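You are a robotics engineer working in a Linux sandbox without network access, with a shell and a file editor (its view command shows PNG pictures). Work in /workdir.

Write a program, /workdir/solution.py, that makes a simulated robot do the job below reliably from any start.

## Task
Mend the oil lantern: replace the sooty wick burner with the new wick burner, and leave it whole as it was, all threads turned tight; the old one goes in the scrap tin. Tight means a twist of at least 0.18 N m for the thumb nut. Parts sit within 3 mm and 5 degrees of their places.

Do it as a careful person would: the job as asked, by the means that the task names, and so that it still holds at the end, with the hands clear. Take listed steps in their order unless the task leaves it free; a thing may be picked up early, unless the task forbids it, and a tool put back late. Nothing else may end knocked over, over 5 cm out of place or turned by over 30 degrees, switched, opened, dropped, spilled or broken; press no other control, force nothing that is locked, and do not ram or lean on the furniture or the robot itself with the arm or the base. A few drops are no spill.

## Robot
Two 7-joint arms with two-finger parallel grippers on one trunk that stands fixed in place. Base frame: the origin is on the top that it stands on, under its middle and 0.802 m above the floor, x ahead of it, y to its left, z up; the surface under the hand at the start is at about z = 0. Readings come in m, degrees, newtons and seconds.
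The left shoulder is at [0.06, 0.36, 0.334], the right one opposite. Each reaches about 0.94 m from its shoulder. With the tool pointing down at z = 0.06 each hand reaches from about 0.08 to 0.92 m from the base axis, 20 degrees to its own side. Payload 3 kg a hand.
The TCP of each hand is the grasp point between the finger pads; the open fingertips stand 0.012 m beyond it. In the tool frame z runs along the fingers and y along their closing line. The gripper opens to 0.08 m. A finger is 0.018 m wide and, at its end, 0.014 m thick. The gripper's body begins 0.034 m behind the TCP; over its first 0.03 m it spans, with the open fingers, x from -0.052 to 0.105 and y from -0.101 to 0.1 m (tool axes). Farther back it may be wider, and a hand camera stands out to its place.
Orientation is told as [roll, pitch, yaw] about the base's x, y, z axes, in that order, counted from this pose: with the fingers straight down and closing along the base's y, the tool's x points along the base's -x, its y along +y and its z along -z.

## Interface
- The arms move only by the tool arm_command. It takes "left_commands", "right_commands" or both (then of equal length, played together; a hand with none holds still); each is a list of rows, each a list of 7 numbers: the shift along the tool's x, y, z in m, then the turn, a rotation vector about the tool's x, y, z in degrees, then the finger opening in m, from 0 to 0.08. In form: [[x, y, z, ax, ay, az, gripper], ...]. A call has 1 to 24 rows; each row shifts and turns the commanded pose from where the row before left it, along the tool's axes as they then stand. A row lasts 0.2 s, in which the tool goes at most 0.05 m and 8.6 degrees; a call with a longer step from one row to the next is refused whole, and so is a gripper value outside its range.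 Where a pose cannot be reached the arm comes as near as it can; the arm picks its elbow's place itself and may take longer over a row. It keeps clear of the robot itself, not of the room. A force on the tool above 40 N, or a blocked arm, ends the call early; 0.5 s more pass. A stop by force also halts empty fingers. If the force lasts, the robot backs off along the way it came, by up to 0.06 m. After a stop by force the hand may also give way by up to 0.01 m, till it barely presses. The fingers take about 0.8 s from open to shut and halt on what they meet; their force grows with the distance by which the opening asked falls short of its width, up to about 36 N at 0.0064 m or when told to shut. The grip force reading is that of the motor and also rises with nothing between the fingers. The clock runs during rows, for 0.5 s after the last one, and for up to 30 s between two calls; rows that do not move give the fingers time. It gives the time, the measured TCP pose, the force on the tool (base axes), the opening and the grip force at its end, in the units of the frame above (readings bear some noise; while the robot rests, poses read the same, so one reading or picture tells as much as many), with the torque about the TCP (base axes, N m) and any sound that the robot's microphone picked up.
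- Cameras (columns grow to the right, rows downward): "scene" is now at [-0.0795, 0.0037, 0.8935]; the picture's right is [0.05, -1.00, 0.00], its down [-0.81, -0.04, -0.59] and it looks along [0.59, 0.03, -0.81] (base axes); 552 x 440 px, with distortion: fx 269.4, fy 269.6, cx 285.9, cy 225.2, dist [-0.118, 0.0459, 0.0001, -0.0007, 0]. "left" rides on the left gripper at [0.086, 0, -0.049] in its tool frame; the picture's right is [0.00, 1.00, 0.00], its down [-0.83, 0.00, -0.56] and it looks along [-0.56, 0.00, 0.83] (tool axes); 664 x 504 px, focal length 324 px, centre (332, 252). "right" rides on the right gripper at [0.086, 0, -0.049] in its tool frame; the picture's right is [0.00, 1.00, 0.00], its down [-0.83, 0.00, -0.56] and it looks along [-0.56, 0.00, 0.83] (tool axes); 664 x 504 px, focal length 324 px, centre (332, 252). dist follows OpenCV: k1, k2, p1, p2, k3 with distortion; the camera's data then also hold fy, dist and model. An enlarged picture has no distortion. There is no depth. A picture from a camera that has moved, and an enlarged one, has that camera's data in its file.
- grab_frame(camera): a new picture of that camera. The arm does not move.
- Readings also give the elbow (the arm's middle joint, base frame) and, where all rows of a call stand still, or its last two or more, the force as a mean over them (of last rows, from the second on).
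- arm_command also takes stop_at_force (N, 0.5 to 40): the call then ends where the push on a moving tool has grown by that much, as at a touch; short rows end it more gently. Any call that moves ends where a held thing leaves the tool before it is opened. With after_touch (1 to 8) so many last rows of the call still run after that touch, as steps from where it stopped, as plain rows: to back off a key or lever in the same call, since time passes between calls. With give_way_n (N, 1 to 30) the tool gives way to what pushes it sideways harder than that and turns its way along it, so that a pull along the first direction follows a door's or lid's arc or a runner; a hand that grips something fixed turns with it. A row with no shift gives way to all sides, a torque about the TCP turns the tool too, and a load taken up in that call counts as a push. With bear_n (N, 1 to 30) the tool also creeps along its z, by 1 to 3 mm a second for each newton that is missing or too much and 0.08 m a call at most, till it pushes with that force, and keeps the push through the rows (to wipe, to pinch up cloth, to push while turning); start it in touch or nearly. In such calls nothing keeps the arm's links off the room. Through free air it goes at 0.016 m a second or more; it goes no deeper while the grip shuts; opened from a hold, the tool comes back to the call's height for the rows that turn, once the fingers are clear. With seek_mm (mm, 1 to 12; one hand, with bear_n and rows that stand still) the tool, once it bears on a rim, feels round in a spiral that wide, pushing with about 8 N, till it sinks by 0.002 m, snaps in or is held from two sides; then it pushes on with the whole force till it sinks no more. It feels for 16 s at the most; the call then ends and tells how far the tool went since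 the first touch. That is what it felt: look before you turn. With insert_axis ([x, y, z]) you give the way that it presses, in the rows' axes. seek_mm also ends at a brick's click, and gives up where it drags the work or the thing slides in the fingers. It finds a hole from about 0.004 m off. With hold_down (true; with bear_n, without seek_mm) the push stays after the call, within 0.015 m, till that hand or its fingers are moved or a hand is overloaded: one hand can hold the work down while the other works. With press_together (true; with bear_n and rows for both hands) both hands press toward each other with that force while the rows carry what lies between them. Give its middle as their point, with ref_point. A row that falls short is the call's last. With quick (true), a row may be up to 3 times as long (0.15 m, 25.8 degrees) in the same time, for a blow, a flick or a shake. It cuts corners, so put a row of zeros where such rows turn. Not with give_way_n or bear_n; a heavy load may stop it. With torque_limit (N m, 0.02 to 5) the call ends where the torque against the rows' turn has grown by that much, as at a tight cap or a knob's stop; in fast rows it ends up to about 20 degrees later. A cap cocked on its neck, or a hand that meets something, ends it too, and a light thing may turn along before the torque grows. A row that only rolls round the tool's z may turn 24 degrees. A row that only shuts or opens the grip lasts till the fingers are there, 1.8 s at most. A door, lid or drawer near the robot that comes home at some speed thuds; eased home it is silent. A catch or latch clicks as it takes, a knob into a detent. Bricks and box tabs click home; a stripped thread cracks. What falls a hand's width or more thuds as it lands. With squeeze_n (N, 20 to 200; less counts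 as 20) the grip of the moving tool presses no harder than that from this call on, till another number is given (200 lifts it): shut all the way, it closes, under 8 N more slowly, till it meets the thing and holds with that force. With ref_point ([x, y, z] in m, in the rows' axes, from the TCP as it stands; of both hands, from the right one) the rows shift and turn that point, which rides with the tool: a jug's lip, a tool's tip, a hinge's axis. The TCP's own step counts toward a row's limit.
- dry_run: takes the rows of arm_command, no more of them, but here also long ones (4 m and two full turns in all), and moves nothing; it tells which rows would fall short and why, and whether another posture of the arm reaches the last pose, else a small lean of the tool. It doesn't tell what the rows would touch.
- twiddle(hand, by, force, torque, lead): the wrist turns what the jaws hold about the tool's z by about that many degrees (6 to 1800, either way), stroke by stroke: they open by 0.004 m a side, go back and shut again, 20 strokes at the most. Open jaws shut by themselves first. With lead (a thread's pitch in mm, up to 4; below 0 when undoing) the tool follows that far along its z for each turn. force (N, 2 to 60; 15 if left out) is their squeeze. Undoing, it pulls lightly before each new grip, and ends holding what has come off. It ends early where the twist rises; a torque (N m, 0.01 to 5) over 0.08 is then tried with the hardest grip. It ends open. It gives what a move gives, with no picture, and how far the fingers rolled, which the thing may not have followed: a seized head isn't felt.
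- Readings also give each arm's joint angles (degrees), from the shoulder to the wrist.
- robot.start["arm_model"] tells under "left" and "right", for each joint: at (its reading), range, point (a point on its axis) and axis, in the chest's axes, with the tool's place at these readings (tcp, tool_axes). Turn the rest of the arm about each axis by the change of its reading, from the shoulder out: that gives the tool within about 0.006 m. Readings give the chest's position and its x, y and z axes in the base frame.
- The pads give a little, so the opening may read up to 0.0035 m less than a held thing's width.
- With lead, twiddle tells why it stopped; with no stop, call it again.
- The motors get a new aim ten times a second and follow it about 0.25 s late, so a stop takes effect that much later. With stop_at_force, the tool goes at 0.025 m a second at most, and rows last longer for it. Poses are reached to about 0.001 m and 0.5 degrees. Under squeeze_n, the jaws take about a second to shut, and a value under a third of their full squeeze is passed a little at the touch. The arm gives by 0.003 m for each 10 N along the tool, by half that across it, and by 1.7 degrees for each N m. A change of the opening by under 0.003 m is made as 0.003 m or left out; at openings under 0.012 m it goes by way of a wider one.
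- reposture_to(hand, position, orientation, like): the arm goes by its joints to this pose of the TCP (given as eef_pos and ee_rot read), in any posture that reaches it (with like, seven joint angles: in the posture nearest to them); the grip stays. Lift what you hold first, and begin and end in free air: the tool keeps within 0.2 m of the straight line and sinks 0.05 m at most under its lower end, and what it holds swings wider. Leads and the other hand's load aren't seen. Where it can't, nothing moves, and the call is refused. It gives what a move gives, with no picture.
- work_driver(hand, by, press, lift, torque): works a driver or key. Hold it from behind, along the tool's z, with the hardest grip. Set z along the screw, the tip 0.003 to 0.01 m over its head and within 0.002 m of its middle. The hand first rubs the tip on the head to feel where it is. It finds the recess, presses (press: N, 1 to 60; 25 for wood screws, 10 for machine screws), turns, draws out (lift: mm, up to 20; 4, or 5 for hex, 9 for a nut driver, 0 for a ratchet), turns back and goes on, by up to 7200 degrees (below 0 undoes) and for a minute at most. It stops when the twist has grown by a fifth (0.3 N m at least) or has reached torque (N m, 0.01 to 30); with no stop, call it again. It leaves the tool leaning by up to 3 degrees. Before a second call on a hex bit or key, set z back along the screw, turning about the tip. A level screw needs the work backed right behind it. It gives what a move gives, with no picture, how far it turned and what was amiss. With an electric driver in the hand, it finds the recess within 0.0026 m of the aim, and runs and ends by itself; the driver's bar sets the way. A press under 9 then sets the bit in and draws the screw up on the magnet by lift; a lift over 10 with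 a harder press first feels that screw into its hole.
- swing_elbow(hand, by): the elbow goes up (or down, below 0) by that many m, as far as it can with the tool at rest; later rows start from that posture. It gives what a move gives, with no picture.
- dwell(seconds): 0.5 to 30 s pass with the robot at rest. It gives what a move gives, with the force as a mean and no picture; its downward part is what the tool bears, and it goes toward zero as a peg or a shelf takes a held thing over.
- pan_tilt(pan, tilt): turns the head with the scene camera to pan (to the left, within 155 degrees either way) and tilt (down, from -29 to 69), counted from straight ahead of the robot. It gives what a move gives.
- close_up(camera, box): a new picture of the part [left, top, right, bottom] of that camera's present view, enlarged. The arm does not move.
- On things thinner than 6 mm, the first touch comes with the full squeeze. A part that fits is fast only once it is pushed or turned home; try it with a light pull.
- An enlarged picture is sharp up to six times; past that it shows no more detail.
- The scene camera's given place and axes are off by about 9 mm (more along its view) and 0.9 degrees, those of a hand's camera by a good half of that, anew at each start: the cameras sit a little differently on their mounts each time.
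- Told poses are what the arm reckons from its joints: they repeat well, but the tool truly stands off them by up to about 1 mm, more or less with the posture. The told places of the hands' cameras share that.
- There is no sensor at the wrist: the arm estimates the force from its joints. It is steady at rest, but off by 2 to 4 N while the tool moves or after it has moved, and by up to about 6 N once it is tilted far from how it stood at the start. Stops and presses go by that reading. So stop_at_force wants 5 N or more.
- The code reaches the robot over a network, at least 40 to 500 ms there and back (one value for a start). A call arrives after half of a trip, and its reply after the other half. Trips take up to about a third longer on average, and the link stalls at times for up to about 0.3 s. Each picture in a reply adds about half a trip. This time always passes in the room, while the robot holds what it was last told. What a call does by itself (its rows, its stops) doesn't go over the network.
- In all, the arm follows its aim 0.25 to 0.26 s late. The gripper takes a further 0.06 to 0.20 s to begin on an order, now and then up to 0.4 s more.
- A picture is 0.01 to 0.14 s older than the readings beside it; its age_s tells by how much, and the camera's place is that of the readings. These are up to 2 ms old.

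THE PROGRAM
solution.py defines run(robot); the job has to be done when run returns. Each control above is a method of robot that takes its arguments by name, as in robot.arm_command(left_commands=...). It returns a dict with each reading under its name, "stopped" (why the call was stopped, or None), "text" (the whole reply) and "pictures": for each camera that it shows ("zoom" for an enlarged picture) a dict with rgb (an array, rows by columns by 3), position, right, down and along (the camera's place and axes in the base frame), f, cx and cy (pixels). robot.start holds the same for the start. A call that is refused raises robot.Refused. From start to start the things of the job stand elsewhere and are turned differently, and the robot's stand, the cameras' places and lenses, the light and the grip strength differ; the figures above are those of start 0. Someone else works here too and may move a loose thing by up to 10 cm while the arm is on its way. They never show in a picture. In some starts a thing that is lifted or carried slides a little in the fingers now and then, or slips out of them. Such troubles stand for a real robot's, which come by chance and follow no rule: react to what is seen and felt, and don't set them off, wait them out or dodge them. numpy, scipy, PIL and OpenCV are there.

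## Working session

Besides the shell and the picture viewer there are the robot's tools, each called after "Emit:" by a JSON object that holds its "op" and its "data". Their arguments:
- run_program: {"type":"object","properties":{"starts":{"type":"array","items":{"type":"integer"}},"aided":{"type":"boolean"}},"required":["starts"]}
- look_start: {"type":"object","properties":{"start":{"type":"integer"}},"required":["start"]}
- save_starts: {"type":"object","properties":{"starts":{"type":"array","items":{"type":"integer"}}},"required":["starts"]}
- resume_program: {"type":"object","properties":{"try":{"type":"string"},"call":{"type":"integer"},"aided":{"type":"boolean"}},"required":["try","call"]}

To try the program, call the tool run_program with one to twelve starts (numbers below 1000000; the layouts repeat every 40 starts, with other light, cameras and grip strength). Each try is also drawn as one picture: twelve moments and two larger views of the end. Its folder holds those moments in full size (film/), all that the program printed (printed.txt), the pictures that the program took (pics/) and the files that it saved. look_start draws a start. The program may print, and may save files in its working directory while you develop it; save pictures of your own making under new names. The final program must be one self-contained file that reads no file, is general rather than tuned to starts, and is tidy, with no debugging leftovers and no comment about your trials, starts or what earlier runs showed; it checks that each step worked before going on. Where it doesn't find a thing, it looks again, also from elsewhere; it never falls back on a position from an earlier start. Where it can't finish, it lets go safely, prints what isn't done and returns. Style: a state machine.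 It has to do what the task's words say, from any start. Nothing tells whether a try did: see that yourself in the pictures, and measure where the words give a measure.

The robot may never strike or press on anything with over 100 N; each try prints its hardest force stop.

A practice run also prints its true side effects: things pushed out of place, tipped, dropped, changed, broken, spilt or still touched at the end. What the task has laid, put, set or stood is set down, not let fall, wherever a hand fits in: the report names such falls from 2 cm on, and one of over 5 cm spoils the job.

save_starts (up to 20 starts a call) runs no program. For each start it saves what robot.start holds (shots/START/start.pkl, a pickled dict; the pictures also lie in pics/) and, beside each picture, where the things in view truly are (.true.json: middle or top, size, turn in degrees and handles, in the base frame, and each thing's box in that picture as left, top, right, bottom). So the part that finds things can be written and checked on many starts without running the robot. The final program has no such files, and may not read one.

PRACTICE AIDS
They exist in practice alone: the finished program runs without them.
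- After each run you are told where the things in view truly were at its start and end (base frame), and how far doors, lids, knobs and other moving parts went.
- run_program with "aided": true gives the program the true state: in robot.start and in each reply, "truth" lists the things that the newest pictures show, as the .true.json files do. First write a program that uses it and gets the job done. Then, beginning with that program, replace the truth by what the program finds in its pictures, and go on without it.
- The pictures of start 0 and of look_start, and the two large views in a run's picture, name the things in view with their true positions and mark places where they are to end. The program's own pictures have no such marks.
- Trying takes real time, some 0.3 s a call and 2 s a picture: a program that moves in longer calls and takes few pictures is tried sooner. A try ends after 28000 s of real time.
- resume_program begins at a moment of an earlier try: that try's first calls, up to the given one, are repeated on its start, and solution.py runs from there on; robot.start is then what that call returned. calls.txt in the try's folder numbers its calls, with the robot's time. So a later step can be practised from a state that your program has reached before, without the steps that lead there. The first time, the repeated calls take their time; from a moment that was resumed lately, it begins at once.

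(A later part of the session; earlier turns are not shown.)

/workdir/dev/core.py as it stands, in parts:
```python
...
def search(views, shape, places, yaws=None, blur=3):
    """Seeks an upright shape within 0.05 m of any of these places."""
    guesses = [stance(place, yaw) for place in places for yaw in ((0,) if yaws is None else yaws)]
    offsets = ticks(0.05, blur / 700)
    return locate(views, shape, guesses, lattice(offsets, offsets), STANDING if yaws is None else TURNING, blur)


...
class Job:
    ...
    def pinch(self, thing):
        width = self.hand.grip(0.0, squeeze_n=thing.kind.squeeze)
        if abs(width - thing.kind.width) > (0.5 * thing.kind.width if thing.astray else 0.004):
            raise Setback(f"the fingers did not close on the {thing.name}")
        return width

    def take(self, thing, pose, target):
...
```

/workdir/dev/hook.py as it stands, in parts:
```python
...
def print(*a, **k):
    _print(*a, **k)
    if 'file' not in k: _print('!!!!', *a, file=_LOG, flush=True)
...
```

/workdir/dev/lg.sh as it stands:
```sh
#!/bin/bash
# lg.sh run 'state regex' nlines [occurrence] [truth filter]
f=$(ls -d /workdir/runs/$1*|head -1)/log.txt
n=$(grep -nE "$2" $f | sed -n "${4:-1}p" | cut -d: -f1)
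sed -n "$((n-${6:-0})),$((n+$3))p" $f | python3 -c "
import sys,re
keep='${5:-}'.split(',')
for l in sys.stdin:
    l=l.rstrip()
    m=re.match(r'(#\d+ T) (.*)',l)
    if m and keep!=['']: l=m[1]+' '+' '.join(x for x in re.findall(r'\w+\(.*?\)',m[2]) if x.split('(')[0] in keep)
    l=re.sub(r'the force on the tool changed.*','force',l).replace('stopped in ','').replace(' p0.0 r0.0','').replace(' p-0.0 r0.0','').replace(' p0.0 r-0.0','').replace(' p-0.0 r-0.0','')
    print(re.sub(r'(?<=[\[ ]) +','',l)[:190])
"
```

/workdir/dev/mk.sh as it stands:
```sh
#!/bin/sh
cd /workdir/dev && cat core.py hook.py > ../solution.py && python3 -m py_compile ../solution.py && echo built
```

```bash
cd /workdir/dev; grep -n "== TIGHTEN" ../runs/045_start68/log.txt; ./lg.sh 045_start68 '== TIGHTEN' 48 1 n | cut -c1-170 | sed 's/J[-0-9,]*//; s/e\[[^]]*\] \[[^]]*\]//'; ./lg.sh 045_start68 '== TIGHTEN' 48 2 n | cut -c1-170 | sed 's/J[-0-9,]*//; s/e\[[^]]*\] \[[^]]*\]//'
```

```text
619:== TIGHTEN first thumb nut t=925 call 444
756:== TIGHTEN first thumb nut t=1039 call 539
819:== TIGHTEN first thumb nut t=1139 call 586
992:== TIGHTEN second thumb nut t=1363 call 718
== TIGHTEN first thumb nut t=925 call 444
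#445 926s r 3r (623.6,-128.4,173.3) y-2.6 p-0.0 r-0.1  F[0.4 1.1 1.4] Tz0.04 w35.5/36 
#446 927s r 3r (623.6,-128.4,173.3) y-12.6 p-0.1 r-0.1  F[-0.6 1. 0.7] Tz0.09 w35.5/36 
#447 929s r 3r (623.6,-128.4,173.3) y-22.6 p-0.1 r-0.1  F[-1.6 -0.1 1.2] Tz-0.02 w35.5/36 
#448 930s r 3r (623.6,-128.4,173.3) y-32.6 p-0.1 r-0.1  F[0. -0.6 1.6] Tz0.06 w35.5/36 
#449 932s r 3r (623.6,-128.4,173.3) y-42.6 p-0.1 r-0.1  F[-1.3 0.5 1.1] Tz0.0 w35.5/36 
#450 933s r 3r (623.6,-128.4,173.3) y-52.6 p-0.1 r-0.1  F[-0.3 1.2 1.4] Tz0.03 w35.5/36 
#451 934s r 3r (623.6,-128.4,173.3) y-62.6 p-0.1 r-0.1  F[-0.3 0.4 0.8] Tz0.11 w35.5/36 
#452 936s r 3r (623.6,-128.4,173.3) y-72.6 p-0.1 r-0.0  F[-0.6 -0.3 1.4] Tz0.28 w35.5/36 
#453 937s r 3r (623.6,-128.4,173.3) y-82.6 p-0.1 r-0.0  F[-0.8 0.7 0.7] Tz0.2 w35.5/36 
#454 939s r 6r (623.6,-128.4,173.3) y7.4 p0.0 r-0.1  F[0.8 1. 1.1] Tz0.16 w35.5/36 
#455 940s r 2r (623.6,-128.4,173.3) y7.4 p0.0 r-0.1  F[0.9 0.7 1.7] Tz0.2 w23.8/0  sque200
#456 942s r 4r (623.6,-128.5,170.8) y-2.6 p-0.0 r-0.1  F[-2.7 1.3 4.9] Tz0.15 w23.8/0 
#457 943s r 3r (623.6,-128.5,170.8) y-12.6 p-0.1 r-0.1  F[-2.2 0.7 6.6] Tz0.2 w23.8/0 
#458 945s r 3r (623.6,-128.5,170.8) y-22.6 p-0.1 r-0.1  F[-2.1 0.8 4.7] Tz0.1 w23.8/0 
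#459 946s r 3r (623.6,-128.5,170.8) y-32.6 p-0.1 r-0.1  F[-2.5 0.3 5.5] Tz0.21 w23.8/0 
#460 947s r 3r (623.6,-128.5,170.8) y-42.6 p-0.1 r-0.1  F[-1.6 0.9 5.9] Tz0.29 w23.8/0 
#461 T n(624,-129,156 y102) n(658,-268,10 y87)
 [134] see_lantern.fit [461] (581.2,-97.7,10.0) y143.7 q0.85 0.1s
#462 949s r 3r (623.6,-128.5,170.8) y-52.6 p-0.1 r-0.1  F[-2.6 0.5 5. ] Tz0.36 w23.8/0 
#463 T n(624,-129,156 y92) n(658,-268,10 y87)
 [135] see_lantern.fit [463] (581.5,-97.4,10.0) y143.7 q0.80 0.1s
#464 951s r 3r (623.6,-128.5,170.8) y-62.6 p-0.1 r-0.1  F[-2.1 0.4 5.5] Tz0.33 w23.8/0 
#465 T n(624,-129,156 y83) n(658,-268,10 y87)
 [136] see_lantern.fit [465] (581.8,-97.7,10.0) y143.8 q0.75 0.1s
#466 953s r 3r (623.6,-128.5,170.8) y-72.6 p-0.1 r-0.0  F[-3.1 0.9 5.7] Tz0.19 w23.8/0 
#467 T n(624,-129,156 y72) n(658,-268,10 y87)
 [137] see_lantern.fit [467] (581.9,-97.5,10.0) y143.6 q0.78 0.1s
#468 954s r 3r (623.6,-128.5,170.8) y-82.6 p-0.1 r-0.0  F[-2.2 0.2 4.1] Tz0.07 w23.8/0 
#469 T n(624,-129,156 y63) n(658,-268,10 y87)
 [138] see_lantern.fit [469] (582.0,-97.5,10.0) y143.7 q0.78 0.1s
#470 957s r 2r (623.6,-128.5,170.8) y-82.6 p-0.1 r-0.0  F[-0.3 0.6 0.1] Tz0.08 w35.9/36 
#471 958s r 6r (623.6,-128.5,170.8) y7.4 p0.0 r-0.1  F[-0.5 0.7 1.3] Tz0.11 w35.9/36 
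#472 T n(624,-129,156 y63) n(658,-268,10 y87)
 [139] see_lantern.fit [472] (582.2,-97.3,10.0) y142.7 q0.76 0.1s
 [140] see_seated.fit [472] (623.8,-128.8,155.9) y142.7 q0.82 0.0s
#473 960s r 2r (623.8,-128.7,172.9) y7.7  F[-0.4 0.4 1.1] Tz0.12 w35.9/36 
#474 962s r 2r (623.6,-128.6,172.7) y7.5  F[-0.3 1. -0.1] Tz0.19 w24.6/0  sque200
#475 963s r 4r (623.6,-128.6,170.2) y-2.5 p-0.1 r-0.0  F[-1.2 -0.2 5. ] Tz0.29 w24.6/0 
#476 T n(624,-130,156 y52) n(658,-268,10 y87)
 [141] see_lantern.fit [476] (582.8,-97.7,10.0) y143.1 q0.86 0.1s
#477 965s r 3r (623.6,-128.6,170.2) y-12.5 p-0.1 r-0.0  F[-1.5 -0.2 5.4] Tz0.35 w24.6/0 
#478 T n(624,-130,156 y43) n(658,-268,10 y87)
 [142] see_lantern.fit [478] (582.5,-97.8,10.0) y143.4 q0.74 0.1s
#479 967s r 3r (623.6,-128.6,170.2) y-22.5 p-0.1 r-0.0  F[-2.7 0.1 3.7] Tz0.23 w24.6/0 
#480 T n(624,-130,156 y33) n(658,-268,10 y87)
 [143] see_lantern.fit [480] (582.5,-98.4,10.0) y143.6 q0.76 0.1s
#481 968s r 3r (623.6,-128.6,170.2) y-32.5 p-0.1 r-0.0  F[-2.3 -0.4 4.5] Tz0.32 w24.6/0 
#482 T n(624,-130,156 y22) n(658,-268,10 y87)
== TIGHTEN first thumb nut t=1039 call 539
#540 1041s r 3r (624.9,-126.8,173.0) y167.7 p0.1 r-0.0  F[-1. 0.8 2.3] Tz0.25 w35.9/36 
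#541 1042s r 3r (624.9,-126.8,173.0) y157.7 p0.1 r-0.1  F[0. -0.2 1.3] Tz0.19 w35.9/36 
#542 1043s r 3r (624.9,-126.8,173.0) y147.7 p0.1 r-0.1  F[-0.3 0.5 1.9] Tz0.33 w35.9/36 
#543 1045s r 3r (624.9,-126.8,173.0) y137.7 p0.1 r-0.1  F[-0.8 0.3 0.6] Tz0.2 w35.9/36 
#544 1046s r 3r (624.9,-126.8,173.0) y127.7 p0.1 r-0.1  F[-0.4 0.7 0.7] Tz0.31 w35.9/36 
#545 1047s r 3r (624.9,-126.8,173.0) y117.7 p0.1 r-0.1  F[-1. 0.7 1. ] Tz0.46 w35.9/36 
#546 1049s r 3r (624.9,-126.8,173.0) y107.7 p0.1 r-0.1  F[-0.1 1.5 0. ] Tz0.19 w35.9/36 
#547 1050s r 3r (624.9,-126.8,173.0) y97.7 p0.0 r-0.1  F[-0.5 0.1 0.4] Tz0.07 w35.9/36 
#548 1051s r 3r (624.9,-126.8,173.0) y87.7 p-0.0 r-0.1  F[0.7 1. 1.7] Tz0.02 w35.9/36 
#549 1053s r 6r (624.9,-126.8,173.0) y177.7 p0.1 r-0.0  F[-0.7 0. -0.2] Tz0.15 w35.9/36 
#550 1055s r 2r (624.9,-126.8,173.0) y177.7 p0.1 r-0.0  F[0.6 -1.8 0.5] Tz0.17 w24.6/0  sque200
#551 1056s r 4r (624.9,-126.8,170.5) y167.7 p0.1 r-0.0  F[1.2 -3.4 5.9] Tz0.2 w24.6/0 
#552 1057s r 3r (624.9,-126.8,170.5) y157.7 p0.1 r-0.1  F[-2.7 -2.8 4.8] Tz0.15 w23.8/0 
#553 1059s r 3r (624.9,-126.8,170.5) y147.7 p0.1 r-0.1  F[-6. -2.3 5. ] Tz0.31 w23.8/0 
#554 1060s r 3r (624.9,-126.8,170.5) y137.7 p0.1 r-0.1  F[-5.1 2.6 6.4] Tz0.26 w23.8/0 
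#555 1062s r 3r (624.9,-126.8,170.5) y127.7 p0.1 r-0.1  F[-3.7 4.1 4.8] Tz0.12 w23.8/0 
#556 1063s r 3r (624.9,-126.8,170.5) y117.7 p0.1 r-0.1  F[-1.8 5.2 4.6] Tz0.15 w23.8/0 
#557 1064s r 3r (624.9,-126.8,170.5) y107.7 p0.1 r-0.1  F[0.2 4.4 3.1] Tz0.22 w23.8/0 
#558 1066s r 3r (624.9,-126.8,170.5) y97.7 p0.0 r-0.1  F[2.3 5.9 2.1] Tz0.23 w23.8/0 
#559 1067s r 3r (624.9,-126.8,170.5) y87.7 p-0.0 r-0.1  F[1.2 4.7 3.3] Tz0.14 w23.8/0 
#560 1069s r 2r (624.9,-126.8,170.5) y87.7 p-0.0 r-0.1  F[-1.8 1.5 0.4] Tz0.09 w35.9/36 
#561 1071s r 6r (624.9,-126.8,170.5) y177.7 p0.1 r-0.0  F[3.3 5.8 4.5] Tz0.0 w36.3/36 
#562 T n(622,-119,155 y137 t1) n(658,-268,10 y87)
 [172] see_lantern.fit [562] (590.4,-89.0,10.0) y132.9 q0.04 0.1s
 [173] see_lantern.locate [562] (593.4,-75.2,10.0) y124.6 q0.29 0.6s
!!!! TIGHTEN: the lantern is not where it was
== NEXT_TASK first thumb nut t=1071 call 562
#563 1074s r 10r (626.3,-124.3,227.2) y177.9 p0.5 r-0.8  F[-0.7 -0.3 -1. ] Tz0.29 w35.9/36 
#564 1076s r 2r (626.3,-124.3,227.2) y177.9 p0.5 r-0.8  F[-0.1 0. -0.1] Tz0.33 w35.9/36 
== FIND_LANTERN first thumb nut t=1076 call 564
#565 1080s r 16r (548.1,-137.2,323.6) y89.0 p0.2 r-0.4  F[0.3 0.7 -0.2] Tz0.08 w35.9/36 
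#566 1083s r 16r (470.0,-150.0,420.0) y-0.0  F[-0.2 1. 1.2] Tz0.19 w35.9/36 
#567 T n(622,-121,155 y136) n(658,-268,10 y87)
#568 1086s r 9r (470.0,30.0,420.0) y-0.0  F[0.1 -0.5 1.4] Tz0.18 w35.9/36 
#569 T n(622,-121,155 y136) n(658,-268,10 y87)
#570 1090s r 14r (470.0,-330.0,420.0) y-0.0  F[-0.1 1.9 0.3] Tz0.16 w35.9/36 
#571 T n(622,-121,155 y136) n(658,-268,10 y87)
 [174] find_lantern.search [567, 569, 571] (636.1,-69.4,10.0) y75.0 q0.84 13.2s
#572 1107s r 14r (592.4,-28.3,227.2) y-43.2  F[-0.4 0. 1.3] Tz0.22 w35.9/36 
#573 T n(622,-121,155 y136) n(658,-268,10 y87)
#574 1112s r 19r (612.5,-124.5,227.2) y66.8  F[0.3 0.7 2.3] Tz0.19 w35.9/36 
#575 T n(622,-121,155 y136) n(658,-268,10 y87)
#576 1117s r 19r (696.1,-72.8,227.2) y176.8  F[-1.1 0. 0.8] Tz0.21 w35.9/36 
#577 T n(622,-121,155 y136) n(658,-268,10 y87)
 [175] <genexpr>.fit [573, 575, 577] (635.7,-70.0,10.0) y74.9 q0.78 0.1s
 [176] <genexpr>.fit [573, 575, 577] (635.5,-69.9,10.0) y-104.6 q0.58 0.1s
== NEXT_TASK first thumb nut t=1117 call 577
#578 1122s r 16r (707.9,-216.4,278.8) y88.4 p-0.0 r0.1  F[-1.4 1.7 1.4] Tz0.09 w35.9/36 
```

```bash
cd /workdir/runs; python3 - <<'E'
import glob,re,numpy as np
for f in ['050_start90','050_start85','046_start75','046_start82']:
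    txt=open(f+'/log.txt').read()
    for blk in re.findall(r'== TIGHTEN (?:first|second).*?(?=\n== )',txt,re.S):
        L=blk.split('\n'); k=0; idle=[]; out=[]
        for l in L:
            m=re.search(r'\(([-\d.]+),([-\d.]+),[\d.]+\) y(-?[\d.]+).*F\[(.*?)\] Tz(-?[\d.]+) w([\d.]+)/(\d+)',l)
            if m:
                xy=np.array([float(m[1]),float(m[2])])
                if len(idle)<9: idle.append(float(m[5])); continue
                if m[7]=='0': out.append(f"T{float(m[5])-np.mean(idle):.2f} w{m[6]} F{np.hypot(*np.array(m[4].split(),float)[:2]):.0f}")
                elif out and out[-1]!='|': out.append('|')
            m=re.match(r'#\d+ T ',l)
            if m and out:
                ns=[(np.hypot(float(a)-xy[0],float(b)-xy[1]),y) for a,b,y in re.findall(r' n\((-?\d+),(-?\d+),\d+ y(-?\d+)',l)]
                Ly=re.search(r' (?:L|hd)\(.*? y(-?\d+)',l)
                out[-1]+=f" [n{min(ns)[1] if ns else '?'} L{Ly[1] if Ly else '?'}]"
        print(f,'; '.join(out[-12:]))
E
```

```text
050_start90 T0.10 w24.8 F6 [n-87 L112]; T-0.02 w24.8 F4; | [n-96 L112]; |; T-0.03 w23.9 F2; T0.14 w23.9 F5; T0.15 w23.9 F5 [n-115 L111]; T0.24 w23.9 F6 [n-124 L111]; T0.23 w23.9 F8 [n-131 L111]; T0.26 w24.5 F8 [n-132 L111]; | [n-132 L111]; |
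050_start90 T-0.19 w24.8 F3; T-0.06 w24.8 F3 [n89 L106]; T0.03 w24.8 F3; | [n79 L106]; |; T-0.11 w23.9 F3; T-0.05 w23.9 F5; T0.10 w23.9 F4 [n60 L105]; T0.29 w23.9 F4 [n51 L105]; T0.23 w24.5 F4 [n48 L105]; | [n48 L105]; |
050_start85 | [n-150 L110]; |; T0.15 w24.7 F1; T-0.04 w24.7 F3; T0.12 w24.7 F3 [n-168 L110]; T-0.00 w24.2 F6; T0.24 w23.9 F5 [n-172 L110]; T0.38 w23.9 F5 [n180 L110]; T0.41 w24.2 F4 [n175 L110]; T0.48 w24.7 F3 [n174 L110]; | [n174 L110]; |
050_start85 T0.14 w24.4 F2 [n-169 L107]; T0.26 w23.9 F1 [n-171 L107]; T0.24 w23.9 F1 [n-179 L107]; T0.46 w23.9 F2 [n174 L107]; | [n174 L107]; |; T-0.09 w24.7 F3; T0.04 w23.9 F5; T0.25 w23.9 F3 [n172 L105]; T0.10 w24.7 F0 [n172 L105]; | [n172 L105]; |
046_start75 T0.06 w24.6 F5; T-0.01 w24.6 F4 [n169 L40]; T0.09 w24.6 F3; | [n159 L40]; |; T0.02 w23.7 F1; T0.06 w23.7 F2; T0.24 w23.7 F1 [n140 L40]; T0.39 w23.7 F1 [n132 L40]; T0.21 w24.6 F0 [n130 L40]; | [n130 L40]; |
046_start75 T-0.07 w24.6 F2 [n54 L34]; T0.11 w24.6 F2; | [n44 L34]; |; T-0.04 w23.7 F1; T-0.04 w23.7 F2; T0.25 w23.7 F2 [n24 L34]; T0.21 w23.7 F1 [n15 L33]; T0.25 w23.9 F2 [n9 L33]; T0.22 w24.6 F1 [n9 L33]; | [n9 L33]; |
046_start82 | [n-41 L77]; |; T-0.07 w24.6 F1; T-0.02 w24.6 F3; T0.12 w24.6 F3 [n-61 L77]; T0.15 w24.7 F3 [n-67 L77]; T0.00 w24.1 F2 [n-67 L77]; T0.11 w23.8 F2 [n-71 L77]; T0.28 w23.8 F1 [n-79 L77]; T0.29 w24.4 F2 [n-82 L77]; | [n-82 L77]; |
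046_start82 T-0.03 w24.6 F2 [n-159 L72]; T-0.05 w24.6 F2; | [n-169 L72]; |; T-0.02 w23.8 F2; T0.05 w23.8 F4; T0.13 w23.8 F3 [n171 L71]; T0.25 w23.8 F4 [n161 L71]; T0.25 w23.9 F2 [n152 L71]; T0.23 w24.6 F2 [n151 L71]; | [n151 L71]; |
```

```bash
cd /workdir/runs; cat > ../dev/t22.py <<'E'
import glob,re,sys,numpy as np
n=0;dr=0
for f in sorted(sum([glob.glob(f'/workdir/runs/{a}*/log.txt') for a in sys.argv[1:]],[])):
    txt=open(f).read()
    for blk in re.findall(r'== TIGHTEN (?:first|second).*?(?=\n== )',txt,re.S):
        L=blk.split('\n'); idle=[]; out=[]; ws=[]; last=[]
        for l in L:
            m=re.search(r'\(([-\d.]+),([-\d.]+),[\d.]+\) y(-?[\d.]+).*F\[(.*?)\] Tz(-?[\d.]+) w([\d.]+)/(\d+)',l)
            if m:
                xy=np.array([float(m[1]),float(m[2])])
                if len(idle)<9: idle.append(float(m[5])); continue
                if m[7]=='0': out.append(f"T{float(m[5])-np.mean(idle):.2f} w{m[6]}"); ws.append(float(m[6]))
                elif out and not out[-1].startswith('|'): out.append('|'); last=ws; ws=[]
            m=re.match(r'#\d+ T ',l)
            if m and out:
                ns=[(np.hypot(float(a)-xy[0],float(b)-xy[1]),y) for a,b,y in re.findall(r' n\((-?\d+),(-?\d+),\d+ y(-?\d+)',l)]
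                Ly=re.search(r' (?:L|hd)\(.*? y(-?\d+)',l)
                out[-1]+=f" [n{min(ns)[1] if ns else '?'} L{Ly[1] if Ly else '?'}]"
        n+=1
        if last and last[-1]-min(last)<=0.5: dr+=1; print(f.split('/')[-2],'; '.join(out[-8:]))
print(n,dr)
E
python3 ../dev/t22.py 046 050
```

```text
046_start73 T-0.00 w24.4; T0.06 w24.4; T0.26 w24.4 [n-154 L125]; T0.12 w24.1 [n-154 L125]; T0.30 w23.7 [n-157 L125]; T0.37 w23.7 [n-165 L125]; T0.15 w23.7 [n-175 L114]; | [n-175 L114]
046_start74 T-0.01 w24.5; T0.09 w24.5; T0.08 w24.5 [n-175 L137]; T-0.13 w23.9; T0.34 w23.6 [n-180 L137]; T0.36 w23.9 [n172 L137]; T0.18 w23.9 [n162 L129]; | [n162 L129]
046_start76 T0.04 w24.7; | [n42 L106]; T-0.06 w23.6; T0.00 w23.6; T0.14 w23.6 [n23 L106]; T0.24 w23.8 [n15 L106]; T0.30 w24.1 [n10 L106]; | [n10 L106]
046_start79 T-0.09 w24.1; T0.03 w23.8; T-0.02 w23.8 [n144 L85]; T0.08 w23.8; T0.23 w23.8 [n127 L84]; T0.39 w23.8 [n119 L84]; T0.37 w23.9 [n112 L78]; | [n111 L78]
046_start81 T0.01 w24.7; T0.05 w24.7; T0.13 w24.4 [n150 L63]; T0.24 w23.9 [n149 L63]; T0.36 w23.9 [n142 L63]; T0.38 w23.9 [n134 L63]; T0.22 w24.4 [n131 L63]; | [n131 L63]
48 5
```

```bash
cd /workdir/runs; cat > ../dev/t23.py <<'E'
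import glob,re,sys,numpy as np,collections
key={'thumb nut':'n','hood':'hd','chimney':'ch','new burner':'new','sooty burner':'old'}
D=collections.defaultdict(list)
for f in sorted(glob.glob('/workdir/runs/0[2-9]*/log.txt')):
    L=open(f).read().split('\n')
    inj=any('TESTDROP' in l for l in L)
    if inj: continue
    for i,l in enumerate(L):
        m=re.match(r'!!!! (\w+): the (?:first |second )?(.*) slipped out',l)
        if not m: continue
        k=key[m[2]]
        for j in range(i,0,-1):
            h=re.match(r'#\d+ \d+s r \d+r \(([-\d.]+),([-\d.]+),([-\d.]+)\).*? e\[(.*?)\]',L[j])
            if h: break
        p=np.array([float(h[1]),float(h[2]),float(h[3])])+np.array(h[4].split(),float)
        before=set()
        for j in range(max(i-80,0),i):
            if re.match(r'#\d+ T',L[j]): before|=set(re.findall(r' '+k+r'\((-?\d+),(-?\d+),(-?\d+) y[-\d]+ ?(t\d+)?',L[j]))
        got=None
        for j in range(i,min(i+40,len(L))):
            if re.match(r'#\d+ T',L[j]):
                c=[x for x in re.findall(r' '+k+r'\((-?\d+),(-?\d+),(-?\d+) y[-\d]+ ?(t\d+)?',L[j]) if k!='n' or not any(abs(int(x[0])-int(b[0]))+abs(int(x[1])-int(b[1]))<3 for b in before)]
                if c: got=min(c,key=lambda x:np.hypot(int(x[0])-p[0],int(x[1])-p[1]));break
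        if got: print(f.split('/')[-2],m[1],k,np.round(p),got,'moved %.0f'%np.hypot(int(got[0])-p[0],int(got[1])-p[1]))
        else: print(f.split('/')[-2],m[1],k,np.round(p),'?')
E
python3 ../dev/t23.py
```

```text
023_start1 PARK n [ 567. -449.  232.] ('578', '-428', '10', '') moved 23
024_start1 UNSCREW n [ 665. -226.  224.] ('651', '-223', '150', 't90') moved 14
028_start11 PICK_UP n [ 688. -341.  107.] ('469', '-54', '215', '') moved 361
028_start9 PICK_UP ch [ 580. -381.  172.] ('577', '-385', '10', '') moved 5
031_start15 PARK n [ 713. -272.  121.] ('713', '-272', '10', '') moved 0
031_start15 PARK hd [ 563. -292.  135.] ('567', '-328', '10', '') moved 36
031_start15 FIT hd [ 575. -234.  219.] ('510', '-275', '10', '') moved 77
031_start18 PICK_UP new [ 630. -430.  109.] ('628', '-430', '10', '') moved 2
031_start19 PARK n [ 701. -102.  233.] ('704', '-78', '10', 't180') moved 24
031_start20 PARK n [ 724. -292.   75.] ('725', '-291', '10', '') moved 1
031_start23 PARK n [ 537. -282.  202.] ('537', '-281', '10', '') moved 1
031_start23 FIT n [ 549. -128.  233.] ('547', '-143', '10', '') moved 15
039_start40 PARK n [ 738. -151.   41.] ('737', '-152', '10', '') moved 2
039_start40 PICK_UP n [669. -62. 216.] ('554', '-255', '215', '') moved 225
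039_start41 PICK_UP n [546. -36.  86.] ('652', '-190', '216', '') moved 187
039_start45 FIT new [557. -50. 192.] ('449', '-125', '5', 't90') moved 132
039_start45 RETRIEVE new [ 606. -502.  183.] ('633', '-553', '7', 't90') moved 57
039_start48 PICK_UP n [ 757. -260.  146.] ('599', '19', '216', '') moved 320
039_start51 UNSCREW n [470. -72. 232.] ('456', '-73', '150', 't90') moved 14
039_start51 STAND_UP n [ 539. -514.  232.] ('574', '-478', '10', 't180') moved 50
045_start66 FIT n [ 591. -184.  232.] ('617', '-189', '10', '') moved 27
045_start66 STAND_UP n [ 668. -509.   79.] ('666', '-509', '10', '') moved 2
045_start66 FIT n [ 644. -470.  232.] ('658', '-490', '10', '') moved 24
045_start66 FIT n [ 620. -422.  232.] ('633', '-447', '10', '') moved 28
045_start66 PICK_UP n [ 632. -447.  186.] ('701', '-398', '10', '') moved 84
045_start68 PARK n [ 669. -284.  231.] ('658', '-268', '10', '') moved 19
046_start71 PICK_UP new [ 731. -317.  136.] ('753', '-294', '4', 't90') moved 32
046_start71 STAND_UP new [ 678. -498.  215.] ('715', '-552', '5', 't90') moved 66
046_start77 PICK_UP n [ 762. -248.  123.] ('644', '-68', '215', '') moved 215
046_start80 PARK n [ 704. -246.  232.] ('693', '-212', '10', '') moved 36
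047_start70 WITHDRAW hd [ 626. -340.  220.] ?
050_start86 TAKE_OFF old [644. -84. 150.] ('639', '-81', '47', 't24') moved 6
050_start86 PICK_UP new [ 515. -449.  145.] ('491', '-423', '4', 't90') moved 36
050_start86 FIT n [ 622. -196.  232.] ('622', '-217', '10', '') moved 21
050_start87 PICK_UP n [ 656. -369.  160.] ('648', '-9', '216', '') moved 360
050_start88 PARK hd [ 585. -407.  219.] ('584', '-382', '10', '') moved 25
050_start90 PARK n [ 636. -215.   39.] ('637', '-214', '10', '') moved 1
050_start90 TAKE_OFF ch [577. -29. 238.] ('579', '-35', '49', 't10') moved 6
```

```bash
cd /workdir/dev; N=30 python3 rc.py 050_start86 | cut -c1-200 | head -50; cat > t24.py <<'E'
import glob,re,numpy as np
for f in sorted(glob.glob('/workdir/runs/03[19]*/log.txt')+glob.glob('/workdir/runs/04[56]*/log.txt')+glob.glob('/workdir/runs/05*/log.txt')):
    L=open(f).read().split('\n'); last={}; st=''; since={}
    if any('TESTDROP' in l for l in L): continue
    for l in L:
        if l.startswith('=='):
            st=l[3:].split(' t=')[0]
            for k in since:
                if 'NEXT' not in st: since[k].append(st)
        if re.match(r'#\d+ T',l):
            for k,x,y,z in re.findall(r' (new|tin|L|hd|ch)\((-?\d+),(-?\d+),(-?\d+)',l):
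                p=np.array([x,y,z],int)
                nm={'new':'new b','hd':'hood','ch':'chimney'}.get(k,'@')
                if k in last and p[2]==10 and last[k][2]==10 and np.hypot(*(p-last[k])[:2])>20 and not any(nm in s and s.split()[0] in('STAND_UP','FIT','SHOVE','RETRIEVE') for s in since[k]):
                    print(f.split('/')[-2],k,last[k][:2],p[:2],since[k])
                last[k]=p; since[k]=[st]
E
python3 t24.py
```

```text
--- 050_start86
TAKE_OFF: the sooty burner slipped out of the fingers #264 at [644, -84, 150]
    [85] q0.86 3.1s tilt24 head146 mid[638. -81. 78.] T old(639,-81,47 y93 t24)
   RETRIEVE@272
    [88] q0.87 2.1s tilt90 head-178 mid[580. 230. 30.] T old(580,229,8 y92 t90)
PICK_UP: the new burner does not stand where it should #300 at [505, -100, 91]
    [92] q0.79 4.0s tilt1 head129 mid[461. -33. 33.] T new(461,-33,10 y135)
   RETRIEVE@308
   STAND_UP@315
    [94] q0.79 4.7s tilt0 head-110 mid[ 515. -449. 33.] T new(515,-450,10 y70)
PICK_UP: the new burner slipped out of the fingers #338 at [515, -449, 145]
    [98] q0.72 4.8s tilt89 head157 mid[ 491. -422. 26.] T new(491,-423,4 y67 t90)
   RETRIEVE@346
   STAND_UP@354
    [100] q0.67 4.6s tilt89 head-174 mid[ 667. -452. 26.] T new(668,-452,6 y97 t90)
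   RETRIEVE@367
   STAND_UP@374
    [102] q0.79 4.4s tilt1 head-112 mid[ 515. -448. 33.] T new(515,-449,10 y79)
FIT: the second thumb nut slipped out of the fingers #644 at [622, -196, 232]
    [174] q0.88 7.7s tilt0 head-55 mid[ 622. -217. 18.] T n(637,-138,155 y-37) n(622,-217,10 y155)
031_start13 new [ 680 -431] [ 630 -439] ['PICK_UP new burner']
031_start23 hd [ 647 -211] [ 684 -247] ['PICK_UP hood']
045_start59 ch [ 502 -261] [ 449 -237] ['PICK_UP chimney']
045_start62 new [ 685 -211] [ 637 -286] ['PICK_UP new burner']
045_start64 L [ 730 -233] [ 756 -277] ['SCREW_DOWN first thumb nut']
045_start69 hd [ 689 -476] [ 607 -509] ['PICK_UP hood']
046_start71 ch [ 750 -147] [ 709 -116] ['PICK_UP chimney']
046_start72 new [ 700 -322] [ 688 -387] ['PICK_UP new burner']
046_start74 new [ 687 -384] [ 700 -447] ['PICK_UP new burner']
046_start75 ch [578  25] [534  -2] ['PICK_UP chimney']
050_start86 new [ 505 -101] [461 -33] ['PICK_UP new burner']
050_start94 hd [ 674 -427] [ 759 -474] ['PICK_UP hood']
```

```bash
cd /workdir/dev; python3 - <<'E'
s=open('core.py').read()
a='''        if abs(width - thing.kind.width) > (0.5 * thing.kind.width if thing.astray else 0.004):
            raise Setback'''
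b='''        if abs(width - thing.kind.width) > (0.5 * thing.kind.width if thing.astray else 0.004):
            thing.astray = not thing.fitted
            self.lantern_lost |= thing.fitted
            raise Setback'''
assert s.count(a)==1
open('core.py','w').write(s.replace(a,b))
E
./mk.sh; grep -l "did not close" ../runs/0[345]*/printed.txt | head -20
```

```text
built
../runs/032_start29/printed.txt
../runs/037_start2/printed.txt
../runs/037_start8/printed.txt
```

Emit:
{"op": "run_program", "data": {"starts": [95,96,97,98,99,100,101,102,103,104,105,106], "aided": true}}

```text
start 95: the program ran to its end; ended at 1476 s after 798 calls; force stops 0; side effects: none; picture: runs/051_start95/film.png
truly, at the start (base frame, m): lantern base middle [0.561, -0.101, 0.088], turned 100.0 degrees; new wick burner middle [0.766, -0.219, 0.033], turned -172.0 degrees; glass chimney middle [0.561, -0.101, 0.1], turned 100.0 degrees; lantern hood middle [0.561, -0.101, 0.17], turned 100.0 degrees; thumb nut middle [0.57, -0.152, 0.163], turned 100.0 degrees; thumb nut middle [0.552, -0.05, 0.163], turned 100.0 degrees; sooty wick burner middle [0.561, -0.101, 0.073], turned 100.0 degrees; scrap tin top [0.651, 0.167, 0.014], turned 90.0 degrees; scrap tin middle [0.651, 0.167, 0.025], turned 90.0 degrees; grey work board middle [0.637, -0.163, 0.01], turned 90.0 degrees
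truly, at the end (base frame, m): lantern base middle [0.559, -0.097, 0.088], turned 103.0 degrees; new wick burner middle [0.559, -0.096, 0.073], turned -23.0 degrees; glass chimney middle [0.558, -0.096, 0.1], turned 103.0 degrees; lantern hood middle [0.559, -0.096, 0.17], turned 103.0 degrees; thumb nut middle [0.571, -0.147, 0.163], turned 167.0 degrees; thumb nut middle [0.546, -0.046, 0.163], turned 159.0 degrees; sooty wick burner middle [0.656, 0.172, 0.037], turned 45.0 degrees; scrap tin top [0.651, 0.167, 0.014], turned 90.0 degrees
PICK_UP: the new burner does not stand where it should
FIT: the new burner slipped out of the fingers
The lantern is mended.

start 96: the program ran to its end; ended at 1462 s after 705 calls; force stops 0; side effects: none; picture: runs/051_start96/film.png
truly, at the start (base frame, m): lantern base middle [0.726, -0.222, 0.088], turned 61.0 degrees; new wick burner middle [0.613, -0.361, 0.033], turned -116.0 degrees; glass chimney middle [0.726, -0.222, 0.1], turned 61.0 degrees; lantern hood middle [0.726, -0.222, 0.17], turned 61.0 degrees; thumb nut middle [0.701, -0.268, 0.163], turned 61.0 degrees; thumb nut middle [0.751, -0.177, 0.163], turned 61.0 degrees; sooty wick burner middle [0.726, -0.222, 0.073], turned 61.0 degrees; scrap tin top [0.6, -0.034, 0.014], turned 24.0 degrees; scrap tin middle [0.6, -0.034, 0.025], turned 24.0 degrees; lantern leaflet middle [0.32, -0.242, 0.133], turned 92.0 degrees; tea towel middle [0.302, -0.579, 0.023], its own corners [[0.409, -0.589, 0.003], [0.346, -0.486, 0.004], [0.346, -0.55, 0.061], [0.174, -0.734, 0.008]], 23% lying open; grey work board middle [0.633, -0.176, 0.01], turned 89.0 degrees
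truly, at the end (base frame, m): lantern base middle [0.728, -0.221, 0.088], turned 60.0 degrees; new wick burner middle [0.728, -0.222, 0.073], turned -92.0 degrees; glass chimney middle [0.728, -0.221, 0.1], turned 59.0 degrees; lantern hood middle [0.728, -0.221, 0.17], turned 60.0 degrees; thumb nut middle [0.701, -0.266, 0.163], turned -58.0 degrees; thumb nut middle [0.754, -0.177, 0.163], turned 118.0 degrees; sooty wick burner middle [0.603, -0.032, 0.037], turned 163.0 degrees; scrap tin top [0.6, -0.034, 0.014], turned 24.0 degrees; lantern leaflet middle [0.32, -0.242, 0.133], turned 92.0 degrees
The lantern is mended.

start 97: the program ran to its end; ended at 1484 s after 726 calls; force stops 0; side effects: none; picture: runs/051_start97/film.png
truly, at the start (base frame, m): lantern base middle [0.592, -0.049, 0.088], turned 59.0 degrees; new wick burner middle [0.592, -0.282, 0.033], turned 27.0 degrees; glass chimney middle [0.592, -0.049, 0.1], turned 59.0 degrees; lantern hood middle [0.592, -0.049, 0.17], turned 59.0 degrees; thumb nut middle [0.566, -0.094, 0.163], turned 59.0 degrees; thumb nut middle [0.619, -0.005, 0.163], turned 59.0 degrees; sooty wick burner middle [0.592, -0.049, 0.073], turned 59.0 degrees; scrap tin top [0.599, 0.23, 0.014], turned 89.0 degrees; scrap tin middle [0.599, 0.23, 0.025], turned 89.0 degrees; grey work board middle [0.581, -0.1, 0.01], turned 89.0 degrees
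truly, at the end (base frame, m): lantern base middle [0.596, -0.049, 0.088], turned 62.0 degrees; new wick burner middle [0.597, -0.048, 0.073], turned 45.0 degrees; glass chimney middle [0.597, -0.048, 0.1], turned 61.0 degrees; lantern hood middle [0.597, -0.048, 0.17], turned 62.0 degrees; thumb nut middle [0.572, -0.094, 0.163], turned 132.0 degrees; thumb nut middle [0.621, -0.003, 0.163], turned 107.0 degrees; sooty wick burner middle [0.604, 0.235, 0.037], turned 35.0 degrees; scrap tin top [0.6, 0.23, 0.014], turned 89.0 degrees
The lantern is mended.

start 98: the program ran to its end; ended at 1254 s after 721 calls; force stops 0; side effects: none; picture: runs/051_start98/film.png
truly, at the start (base frame, m): lantern base middle [0.6, -0.04, 0.088], turned 97.0 degrees; new wick burner middle [0.631, -0.43, 0.033], turned -162.0 degrees; glass chimney middle [0.6, -0.04, 0.1], turned 97.0 degrees; lantern hood middle [0.6, -0.04, 0.17], turned 97.0 degrees; thumb nut middle [0.606, -0.092, 0.163], turned 97.0 degrees; thumb nut middle [0.594, 0.011, 0.163], turned 97.0 degrees; sooty wick burner middle [0.6, -0.04, 0.073], turned 97.0 degrees; scrap tin top [0.594, 0.162, 0.014], turned 91.0 degrees; scrap tin middle [0.594, 0.162, 0.025], turned 91.0 degrees; grey work board middle [0.584, -0.168, 0.01], turned 91.0 degrees; lantern leaflet middle [0.261, -0.172, 0.133], turned 86.0 degrees
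truly, at the end (base frame, m): lantern base middle [0.593, -0.036, 0.088], turned 92.0 degrees; new wick burner middle [0.594, -0.036, 0.073], turned -38.0 degrees; glass chimney middle [0.594, -0.035, 0.1], turned 91.0 degrees; lantern hood middle [0.594, -0.036, 0.17], turned 92.0 degrees; thumb nut middle [0.595, -0.088, 0.163], turned -20.0 degrees; thumb nut middle [0.592, 0.016, 0.163], turned 145.0 degrees; sooty wick burner middle [0.595, 0.163, 0.037], turned 36.0 degrees; scrap tin top [0.594, 0.162, 0.014], turned 91.0 degrees; lantern leaflet middle [0.261, -0.172, 0.133], turned 86.0 degrees
The lantern is mended.

start 99: the program ran to its end; ended at 850 s after 410 calls; force stops 0; side effects: none; picture: runs/051_start99/film.png
truly, at the start (base frame, m): lantern base middle [0.686, -0.18, 0.088], turned 127.0 degrees; new wick burner middle [0.51, -0.067, 0.033], turned 135.0 degrees; glass chimney middle [0.686, -0.18, 0.1], turned 127.0 degrees; lantern hood middle [0.686, -0.18, 0.17], turned 127.0 degrees; thumb nut middle [0.718, -0.221, 0.163], turned 127.0 degrees; thumb nut middle [0.655, -0.138, 0.163], turned 127.0 degrees; sooty wick burner middle [0.686, -0.18, 0.073], turned 127.0 degrees; scrap tin top [0.594, 0.191, 0.014], turned 91.0 degrees; scrap tin middle [0.594, 0.191, 0.025], turned 91.0 degrees; lantern leaflet middle [0.25, -0.131, 0.133], turned 97.0 degrees; grey work board middle [0.584, -0.139, 0.01], turned 91.0 degrees
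truly, at the end (base frame, m): lantern base middle [0.683, -0.177, 0.088], turned 130.0 degrees; new wick burner middle [0.682, -0.177, 0.073], turned 87.0 degrees; glass chimney middle [0.58, -0.222, 0.06], turned 166.0 degrees; lantern hood middle [0.554, -0.409, 0.029], turned 84.0 degrees; thumb nut middle [0.687, 0.013, 0.018], turned 66.0 degrees; thumb nut middle [0.588, -0.01, 0.018], turned 100.0 degrees; sooty wick burner middle [0.596, 0.193, 0.037], turned 146.0 degrees; scrap tin top [0.594, 0.191, 0.014], turned 91.0 degrees; lantern leaflet middle [0.25, -0.131, 0.133], turned 97.0 degrees
PICK_UP: the chimney does not stand where it should
PICK_UP: the chimney has been moved
PICK_UP: the chimney has been moved
PICK_UP: the chimney has been moved
PICK_UP: the chimney has been moved
PICK_UP: the chimney has been moved
PICK_UP: the chimney has been moved
PICK_UP: the chimney has been moved
PICK_UP: the chimney has been moved
PICK_UP: the chimney has been moved
PICK_UP: the chimney has been moved
PICK_UP: the chimney does not stand where it should
PICK_UP: the chimney does not stand where it should
PICK_UP: the chimney has been moved
PICK_UP: the chimney has been moved
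PICK_UP: the chimney has been moved
Not done: fit the chimney.
Not done: fit the hood.
Not done: fit the first thumb nut.
Not done: fit the second thumb nut.

start 100: the program ran to its end; ended at 1421 s after 762 calls; force stops 0; side effects: none; picture: runs/051_start100/film.png
truly, at the start (base frame, m): lantern base middle [0.621, -0.141, 0.088], turned 83.0 degrees; new wick burner middle [0.746, -0.181, 0.033], turned -141.0 degrees; glass chimney middle [0.621, -0.141, 0.1], turned 83.0 degrees; lantern hood middle [0.621, -0.141, 0.17], turned 83.0 degrees; thumb nut middle [0.615, -0.192, 0.163], turned 83.0 degrees; thumb nut middle [0.627, -0.089, 0.163], turned 83.0 degrees; sooty wick burner middle [0.621, -0.141, 0.073], turned 83.0 degrees; scrap tin top [0.656, 0.158, 0.014], turned 90.0 degrees; lantern leaflet middle [0.314, -0.137, 0.133], turned 87.0 degrees; scrap tin middle [0.656, 0.158, 0.025], turned 90.0 degrees; grey work board middle [0.64, -0.172, 0.01], turned 90.0 degrees; tea towel middle [0.302, -0.529, 0.023], its own corners [[0.409, -0.539, 0.003], [0.346, -0.436, 0.004], [0.346, -0.5, 0.061], [0.174, -0.684, 0.008]], 23% lying open
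truly, at the end (base frame, m): lantern base middle [0.621, -0.139, 0.088], turned 82.0 degrees; new wick burner middle [0.622, -0.139, 0.073], turned -89.0 degrees; glass chimney middle [0.622, -0.138, 0.1], turned 82.0 degrees; lantern hood middle [0.621, -0.139, 0.17], turned 82.0 degrees; thumb nut middle [0.614, -0.19, 0.163], turned 145.0 degrees; thumb nut middle [0.629, -0.087, 0.163], turned 92.0 degrees; sooty wick burner middle [0.661, 0.162, 0.037], turned 41.0 degrees; scrap tin top [0.656, 0.158, 0.014], turned 90.0 degrees; lantern leaflet middle [0.314, -0.137, 0.133], turned 87.0 degrees
PARK: the second thumb nut slipped out of the fingers
PICK_UP: the second thumb nut slipped out of the fingers
The lantern is mended.

start 101: the program ran to its end; ended at 1391 s after 753 calls; force stops 0; side effects: none; picture: runs/051_start101/film.png
truly, at the start (base frame, m): lantern base middle [0.571, -0.088, 0.088], turned 63.0 degrees; new wick burner middle [0.555, -0.344, 0.033], turned 34.0 degrees; glass chimney middle [0.571, -0.088, 0.1], turned 63.0 degrees; lantern hood middle [0.571, -0.088, 0.17], turned 63.0 degrees; thumb nut middle [0.548, -0.135, 0.163], turned 63.0 degrees; thumb nut middle [0.594, -0.042, 0.163], turned 63.0 degrees; sooty wick burner middle [0.571, -0.088, 0.073], turned 63.0 degrees; scrap tin top [0.599, 0.182, 0.014], turned 91.0 degrees; scrap tin middle [0.599, 0.182, 0.025], turned 91.0 degrees; grey work board middle [0.588, -0.148, 0.01], turned 91.0 degrees
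truly, at the end (base frame, m): lantern base middle [0.57, -0.086, 0.088], turned 63.0 degrees; new wick burner middle [0.571, -0.086, 0.073], turned 60.0 degrees; glass chimney middle [0.571, -0.085, 0.1], turned 63.0 degrees; lantern hood middle [0.571, -0.086, 0.17], turned 63.0 degrees; thumb nut middle [0.547, -0.132, 0.163], turned 126.0 degrees; thumb nut middle [0.594, -0.04, 0.163], turned -55.0 degrees; sooty wick burner middle [0.602, 0.183, 0.037], turned 36.0 degrees; scrap tin top [0.6, 0.182, 0.014], turned 91.0 degrees
The lantern is mended.

start 102: the program ran to its end; ended at 1448 s after 824 calls; force stops 0; side effects: none; picture: runs/051_start102/film.png
truly, at the start (base frame, m): lantern base middle [0.601, -0.071, 0.088], turned 122.0 degrees; new wick burner middle [0.685, -0.211, 0.033], turned -5.0 degrees; glass chimney middle [0.601, -0.071, 0.1], turned 122.0 degrees; lantern hood middle [0.601, -0.071, 0.17], turned 122.0 degrees; thumb nut middle [0.628, -0.116, 0.163], turned 122.0 degrees; thumb nut middle [0.574, -0.027, 0.163], turned 122.0 degrees; sooty wick burner middle [0.601, -0.071, 0.073], turned 122.0 degrees; scrap tin top [0.648, 0.223, 0.014], turned 90.0 degrees; lantern leaflet middle [0.296, -0.174, 0.133], turned 92.0 degrees; scrap tin middle [0.648, 0.223, 0.025], turned 90.0 degrees; grey work board middle [0.633, -0.107, 0.01], turned 90.0 degrees
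truly, at the end (base frame, m): lantern base middle [0.597, -0.066, 0.088], turned 117.0 degrees; new wick burner middle [0.597, -0.066, 0.073], turned -148.0 degrees; glass chimney middle [0.597, -0.066, 0.1], turned 117.0 degrees; lantern hood middle [0.598, -0.066, 0.17], turned 117.0 degrees; thumb nut middle [0.621, -0.113, 0.163], turned 127.0 degrees; thumb nut middle [0.573, -0.02, 0.163], turned -11.0 degrees; sooty wick burner middle [0.655, 0.23, 0.037], turned 146.0 degrees; scrap tin top [0.648, 0.223, 0.014], turned 90.0 degrees; lantern leaflet middle [0.296, -0.174, 0.133], turned 92.0 degrees
FIT: the new burner slipped out of the fingers
PICK_UP: the first thumb nut slipped out of the fingers
The lantern is mended.

start 103: the program ran to its end; ended at 1347 s after 724 calls; force stops 0; side effects: none; picture: runs/051_start103/film.png
truly, at the start (base frame, m): lantern base middle [0.576, -0.031, 0.088], turned 91.0 degrees; new wick burner middle [0.751, -0.352, 0.033], turned 56.0 degrees; glass chimney middle [0.576, -0.031, 0.1], turned 91.0 degrees; lantern hood middle [0.576, -0.031, 0.17], turned 91.0 degrees; thumb nut middle [0.577, -0.083, 0.163], turned 91.0 degrees; thumb nut middle [0.575, 0.021, 0.163], turned 91.0 degrees; sooty wick burner middle [0.576, -0.031, 0.073], turned 91.0 degrees; scrap tin top [0.645, 0.199, 0.014], turned 90.0 degrees; grey work board middle [0.631, -0.131, 0.01], turned 90.0 degrees; scrap tin middle [0.645, 0.199, 0.025], turned 90.0 degrees; lantern leaflet middle [0.292, -0.189, 0.133], turned 80.0 degrees
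truly, at the end (base frame, m): lantern base middle [0.574, -0.029, 0.088], turned 94.0 degrees; new wick burner middle [0.574, -0.029, 0.073], turned 143.0 degrees; glass chimney middle [0.574, -0.028, 0.1], turned 93.0 degrees; lantern hood middle [0.574, -0.028, 0.17], turned 94.0 degrees; thumb nut middle [0.577, -0.081, 0.163], turned 156.0 degrees; thumb nut middle [0.571, 0.023, 0.163], turned 157.0 degrees; sooty wick burner middle [0.649, 0.205, 0.037], turned 35.0 degrees; scrap tin top [0.645, 0.199, 0.014], turned 90.0 degrees; lantern leaflet middle [0.292, -0.189, 0.133], turned 80.0 degrees
The lantern is mended.

start 104: the program ran to its end; ended at 1269 s after 727 calls; force stops 0; side effects: none; picture: runs/051_start104/film.png
truly, at the start (base frame, m): lantern base middle [0.735, -0.226, 0.088], turned 56.0 degrees; new wick burner middle [0.575, -0.33, 0.033], turned 126.0 degrees; glass chimney middle [0.735, -0.226, 0.1], turned 56.0 degrees; lantern hood middle [0.735, -0.226, 0.17], turned 56.0 degrees; thumb nut middle [0.706, -0.269, 0.163], turned 56.0 degrees; thumb nut middle [0.764, -0.183, 0.163], turned 56.0 degrees; sooty wick burner middle [0.735, -0.226, 0.073], turned 56.0 degrees; scrap tin top [0.654, 0.143, 0.014], turned 90.0 degrees; scrap tin middle [0.654, 0.143, 0.025], turned 90.0 degrees; lantern leaflet middle [0.31, -0.171, 0.133], turned 95.0 degrees
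truly, at the end (base frame, m): lantern base middle [0.736, -0.223, 0.088], turned 54.0 degrees; new wick burner middle [0.736, -0.224, 0.073], turned 172.0 degrees; glass chimney middle [0.736, -0.223, 0.1], turned 54.0 degrees; lantern hood middle [0.736, -0.223, 0.17], turned 54.0 degrees; thumb nut middle [0.706, -0.265, 0.163], turned 119.0 degrees; thumb nut middle [0.767, -0.181, 0.163], turned 108.0 degrees; sooty wick burner middle [0.659, 0.145, 0.037], turned 36.0 degrees; scrap tin top [0.654, 0.143, 0.014], turned 90.0 degrees; lantern leaflet middle [0.31, -0.171, 0.133], turned 95.0 degrees
The lantern is mended.

start 105: the program ran to its end; ended at 1221 s after 709 calls; force stops 0; side effects: none; picture: runs/051_start105/film.png
truly, at the start (base frame, m): lantern base middle [0.73, -0.161, 0.088], turned 61.0 degrees; new wick burner middle [0.606, -0.161, 0.033], turned 168.0 degrees; glass chimney middle [0.73, -0.161, 0.1], turned 61.0 degrees; lantern hood middle [0.73, -0.161, 0.17], turned 61.0 degrees; thumb nut middle [0.705, -0.207, 0.163], turned 61.0 degrees; thumb nut middle [0.755, -0.116, 0.163], turned 61.0 degrees; sooty wick burner middle [0.73, -0.161, 0.073], turned 61.0 degrees; scrap tin top [0.642, 0.228, 0.014], turned 90.0 degrees; scrap tin middle [0.642, 0.228, 0.025], turned 90.0 degrees; grey work board middle [0.628, -0.102, 0.01], turned 90.0 degrees; lantern leaflet middle [0.314, -0.171, 0.133], turned 86.0 degrees
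truly, at the end (base frame, m): lantern base middle [0.724, -0.159, 0.088], turned 62.0 degrees; new wick burner middle [0.723, -0.159, 0.073], turned 175.0 degrees; glass chimney middle [0.723, -0.158, 0.1], turned 62.0 degrees; lantern hood middle [0.723, -0.159, 0.17], turned 62.0 degrees; thumb nut middle [0.699, -0.205, 0.163], turned -55.0 degrees; thumb nut middle [0.748, -0.113, 0.163], turned 116.0 degrees; sooty wick burner middle [0.649, 0.235, 0.037], turned 35.0 degrees; scrap tin top [0.642, 0.228, 0.014], turned 90.0 degrees; lantern leaflet middle [0.314, -0.171, 0.133], turned 86.0 degrees
The lantern is mended.

start 106: the program ran to its end; ended at 1224 s after 712 calls; force stops 0; side effects: none; picture: runs/051_start106/film.png
truly, at the start (base frame, m): lantern base middle [0.505, -0.155, 0.088], turned 34.0 degrees; new wick burner middle [0.718, -0.321, 0.033], turned -168.0 degrees; glass chimney middle [0.505, -0.155, 0.1], turned 34.0 degrees; lantern hood middle [0.505, -0.155, 0.17], turned 34.0 degrees; thumb nut middle [0.462, -0.184, 0.163], turned 34.0 degrees; thumb nut middle [0.548, -0.126, 0.163], turned 34.0 degrees; sooty wick burner middle [0.505, -0.155, 0.073], turned 34.0 degrees; scrap tin top [0.596, 0.171, 0.014], turned 91.0 degrees; scrap tin middle [0.596, 0.171, 0.025], turned 91.0 degrees; grey work board middle [0.584, -0.16, 0.01], turned 91.0 degrees; lantern leaflet middle [0.263, -0.202, 0.133], turned 84.0 degrees
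truly, at the end (base frame, m): lantern base middle [0.506, -0.154, 0.088], turned 33.0 degrees; new wick burner middle [0.505, -0.154, 0.073], turned -142.0 degrees; glass chimney middle [0.506, -0.153, 0.1], turned 33.0 degrees; lantern hood middle [0.506, -0.153, 0.17], turned 34.0 degrees; thumb nut middle [0.462, -0.182, 0.163], turned 74.0 degrees; thumb nut middle [0.549, -0.125, 0.163], turned 93.0 degrees; sooty wick burner middle [0.598, 0.171, 0.037], turned 36.0 degrees; scrap tin top [0.596, 0.171, 0.014], turned 91.0 degrees; lantern leaflet middle [0.263, -0.202, 0.133], turned 84.0 degrees
The lantern is mended.
```

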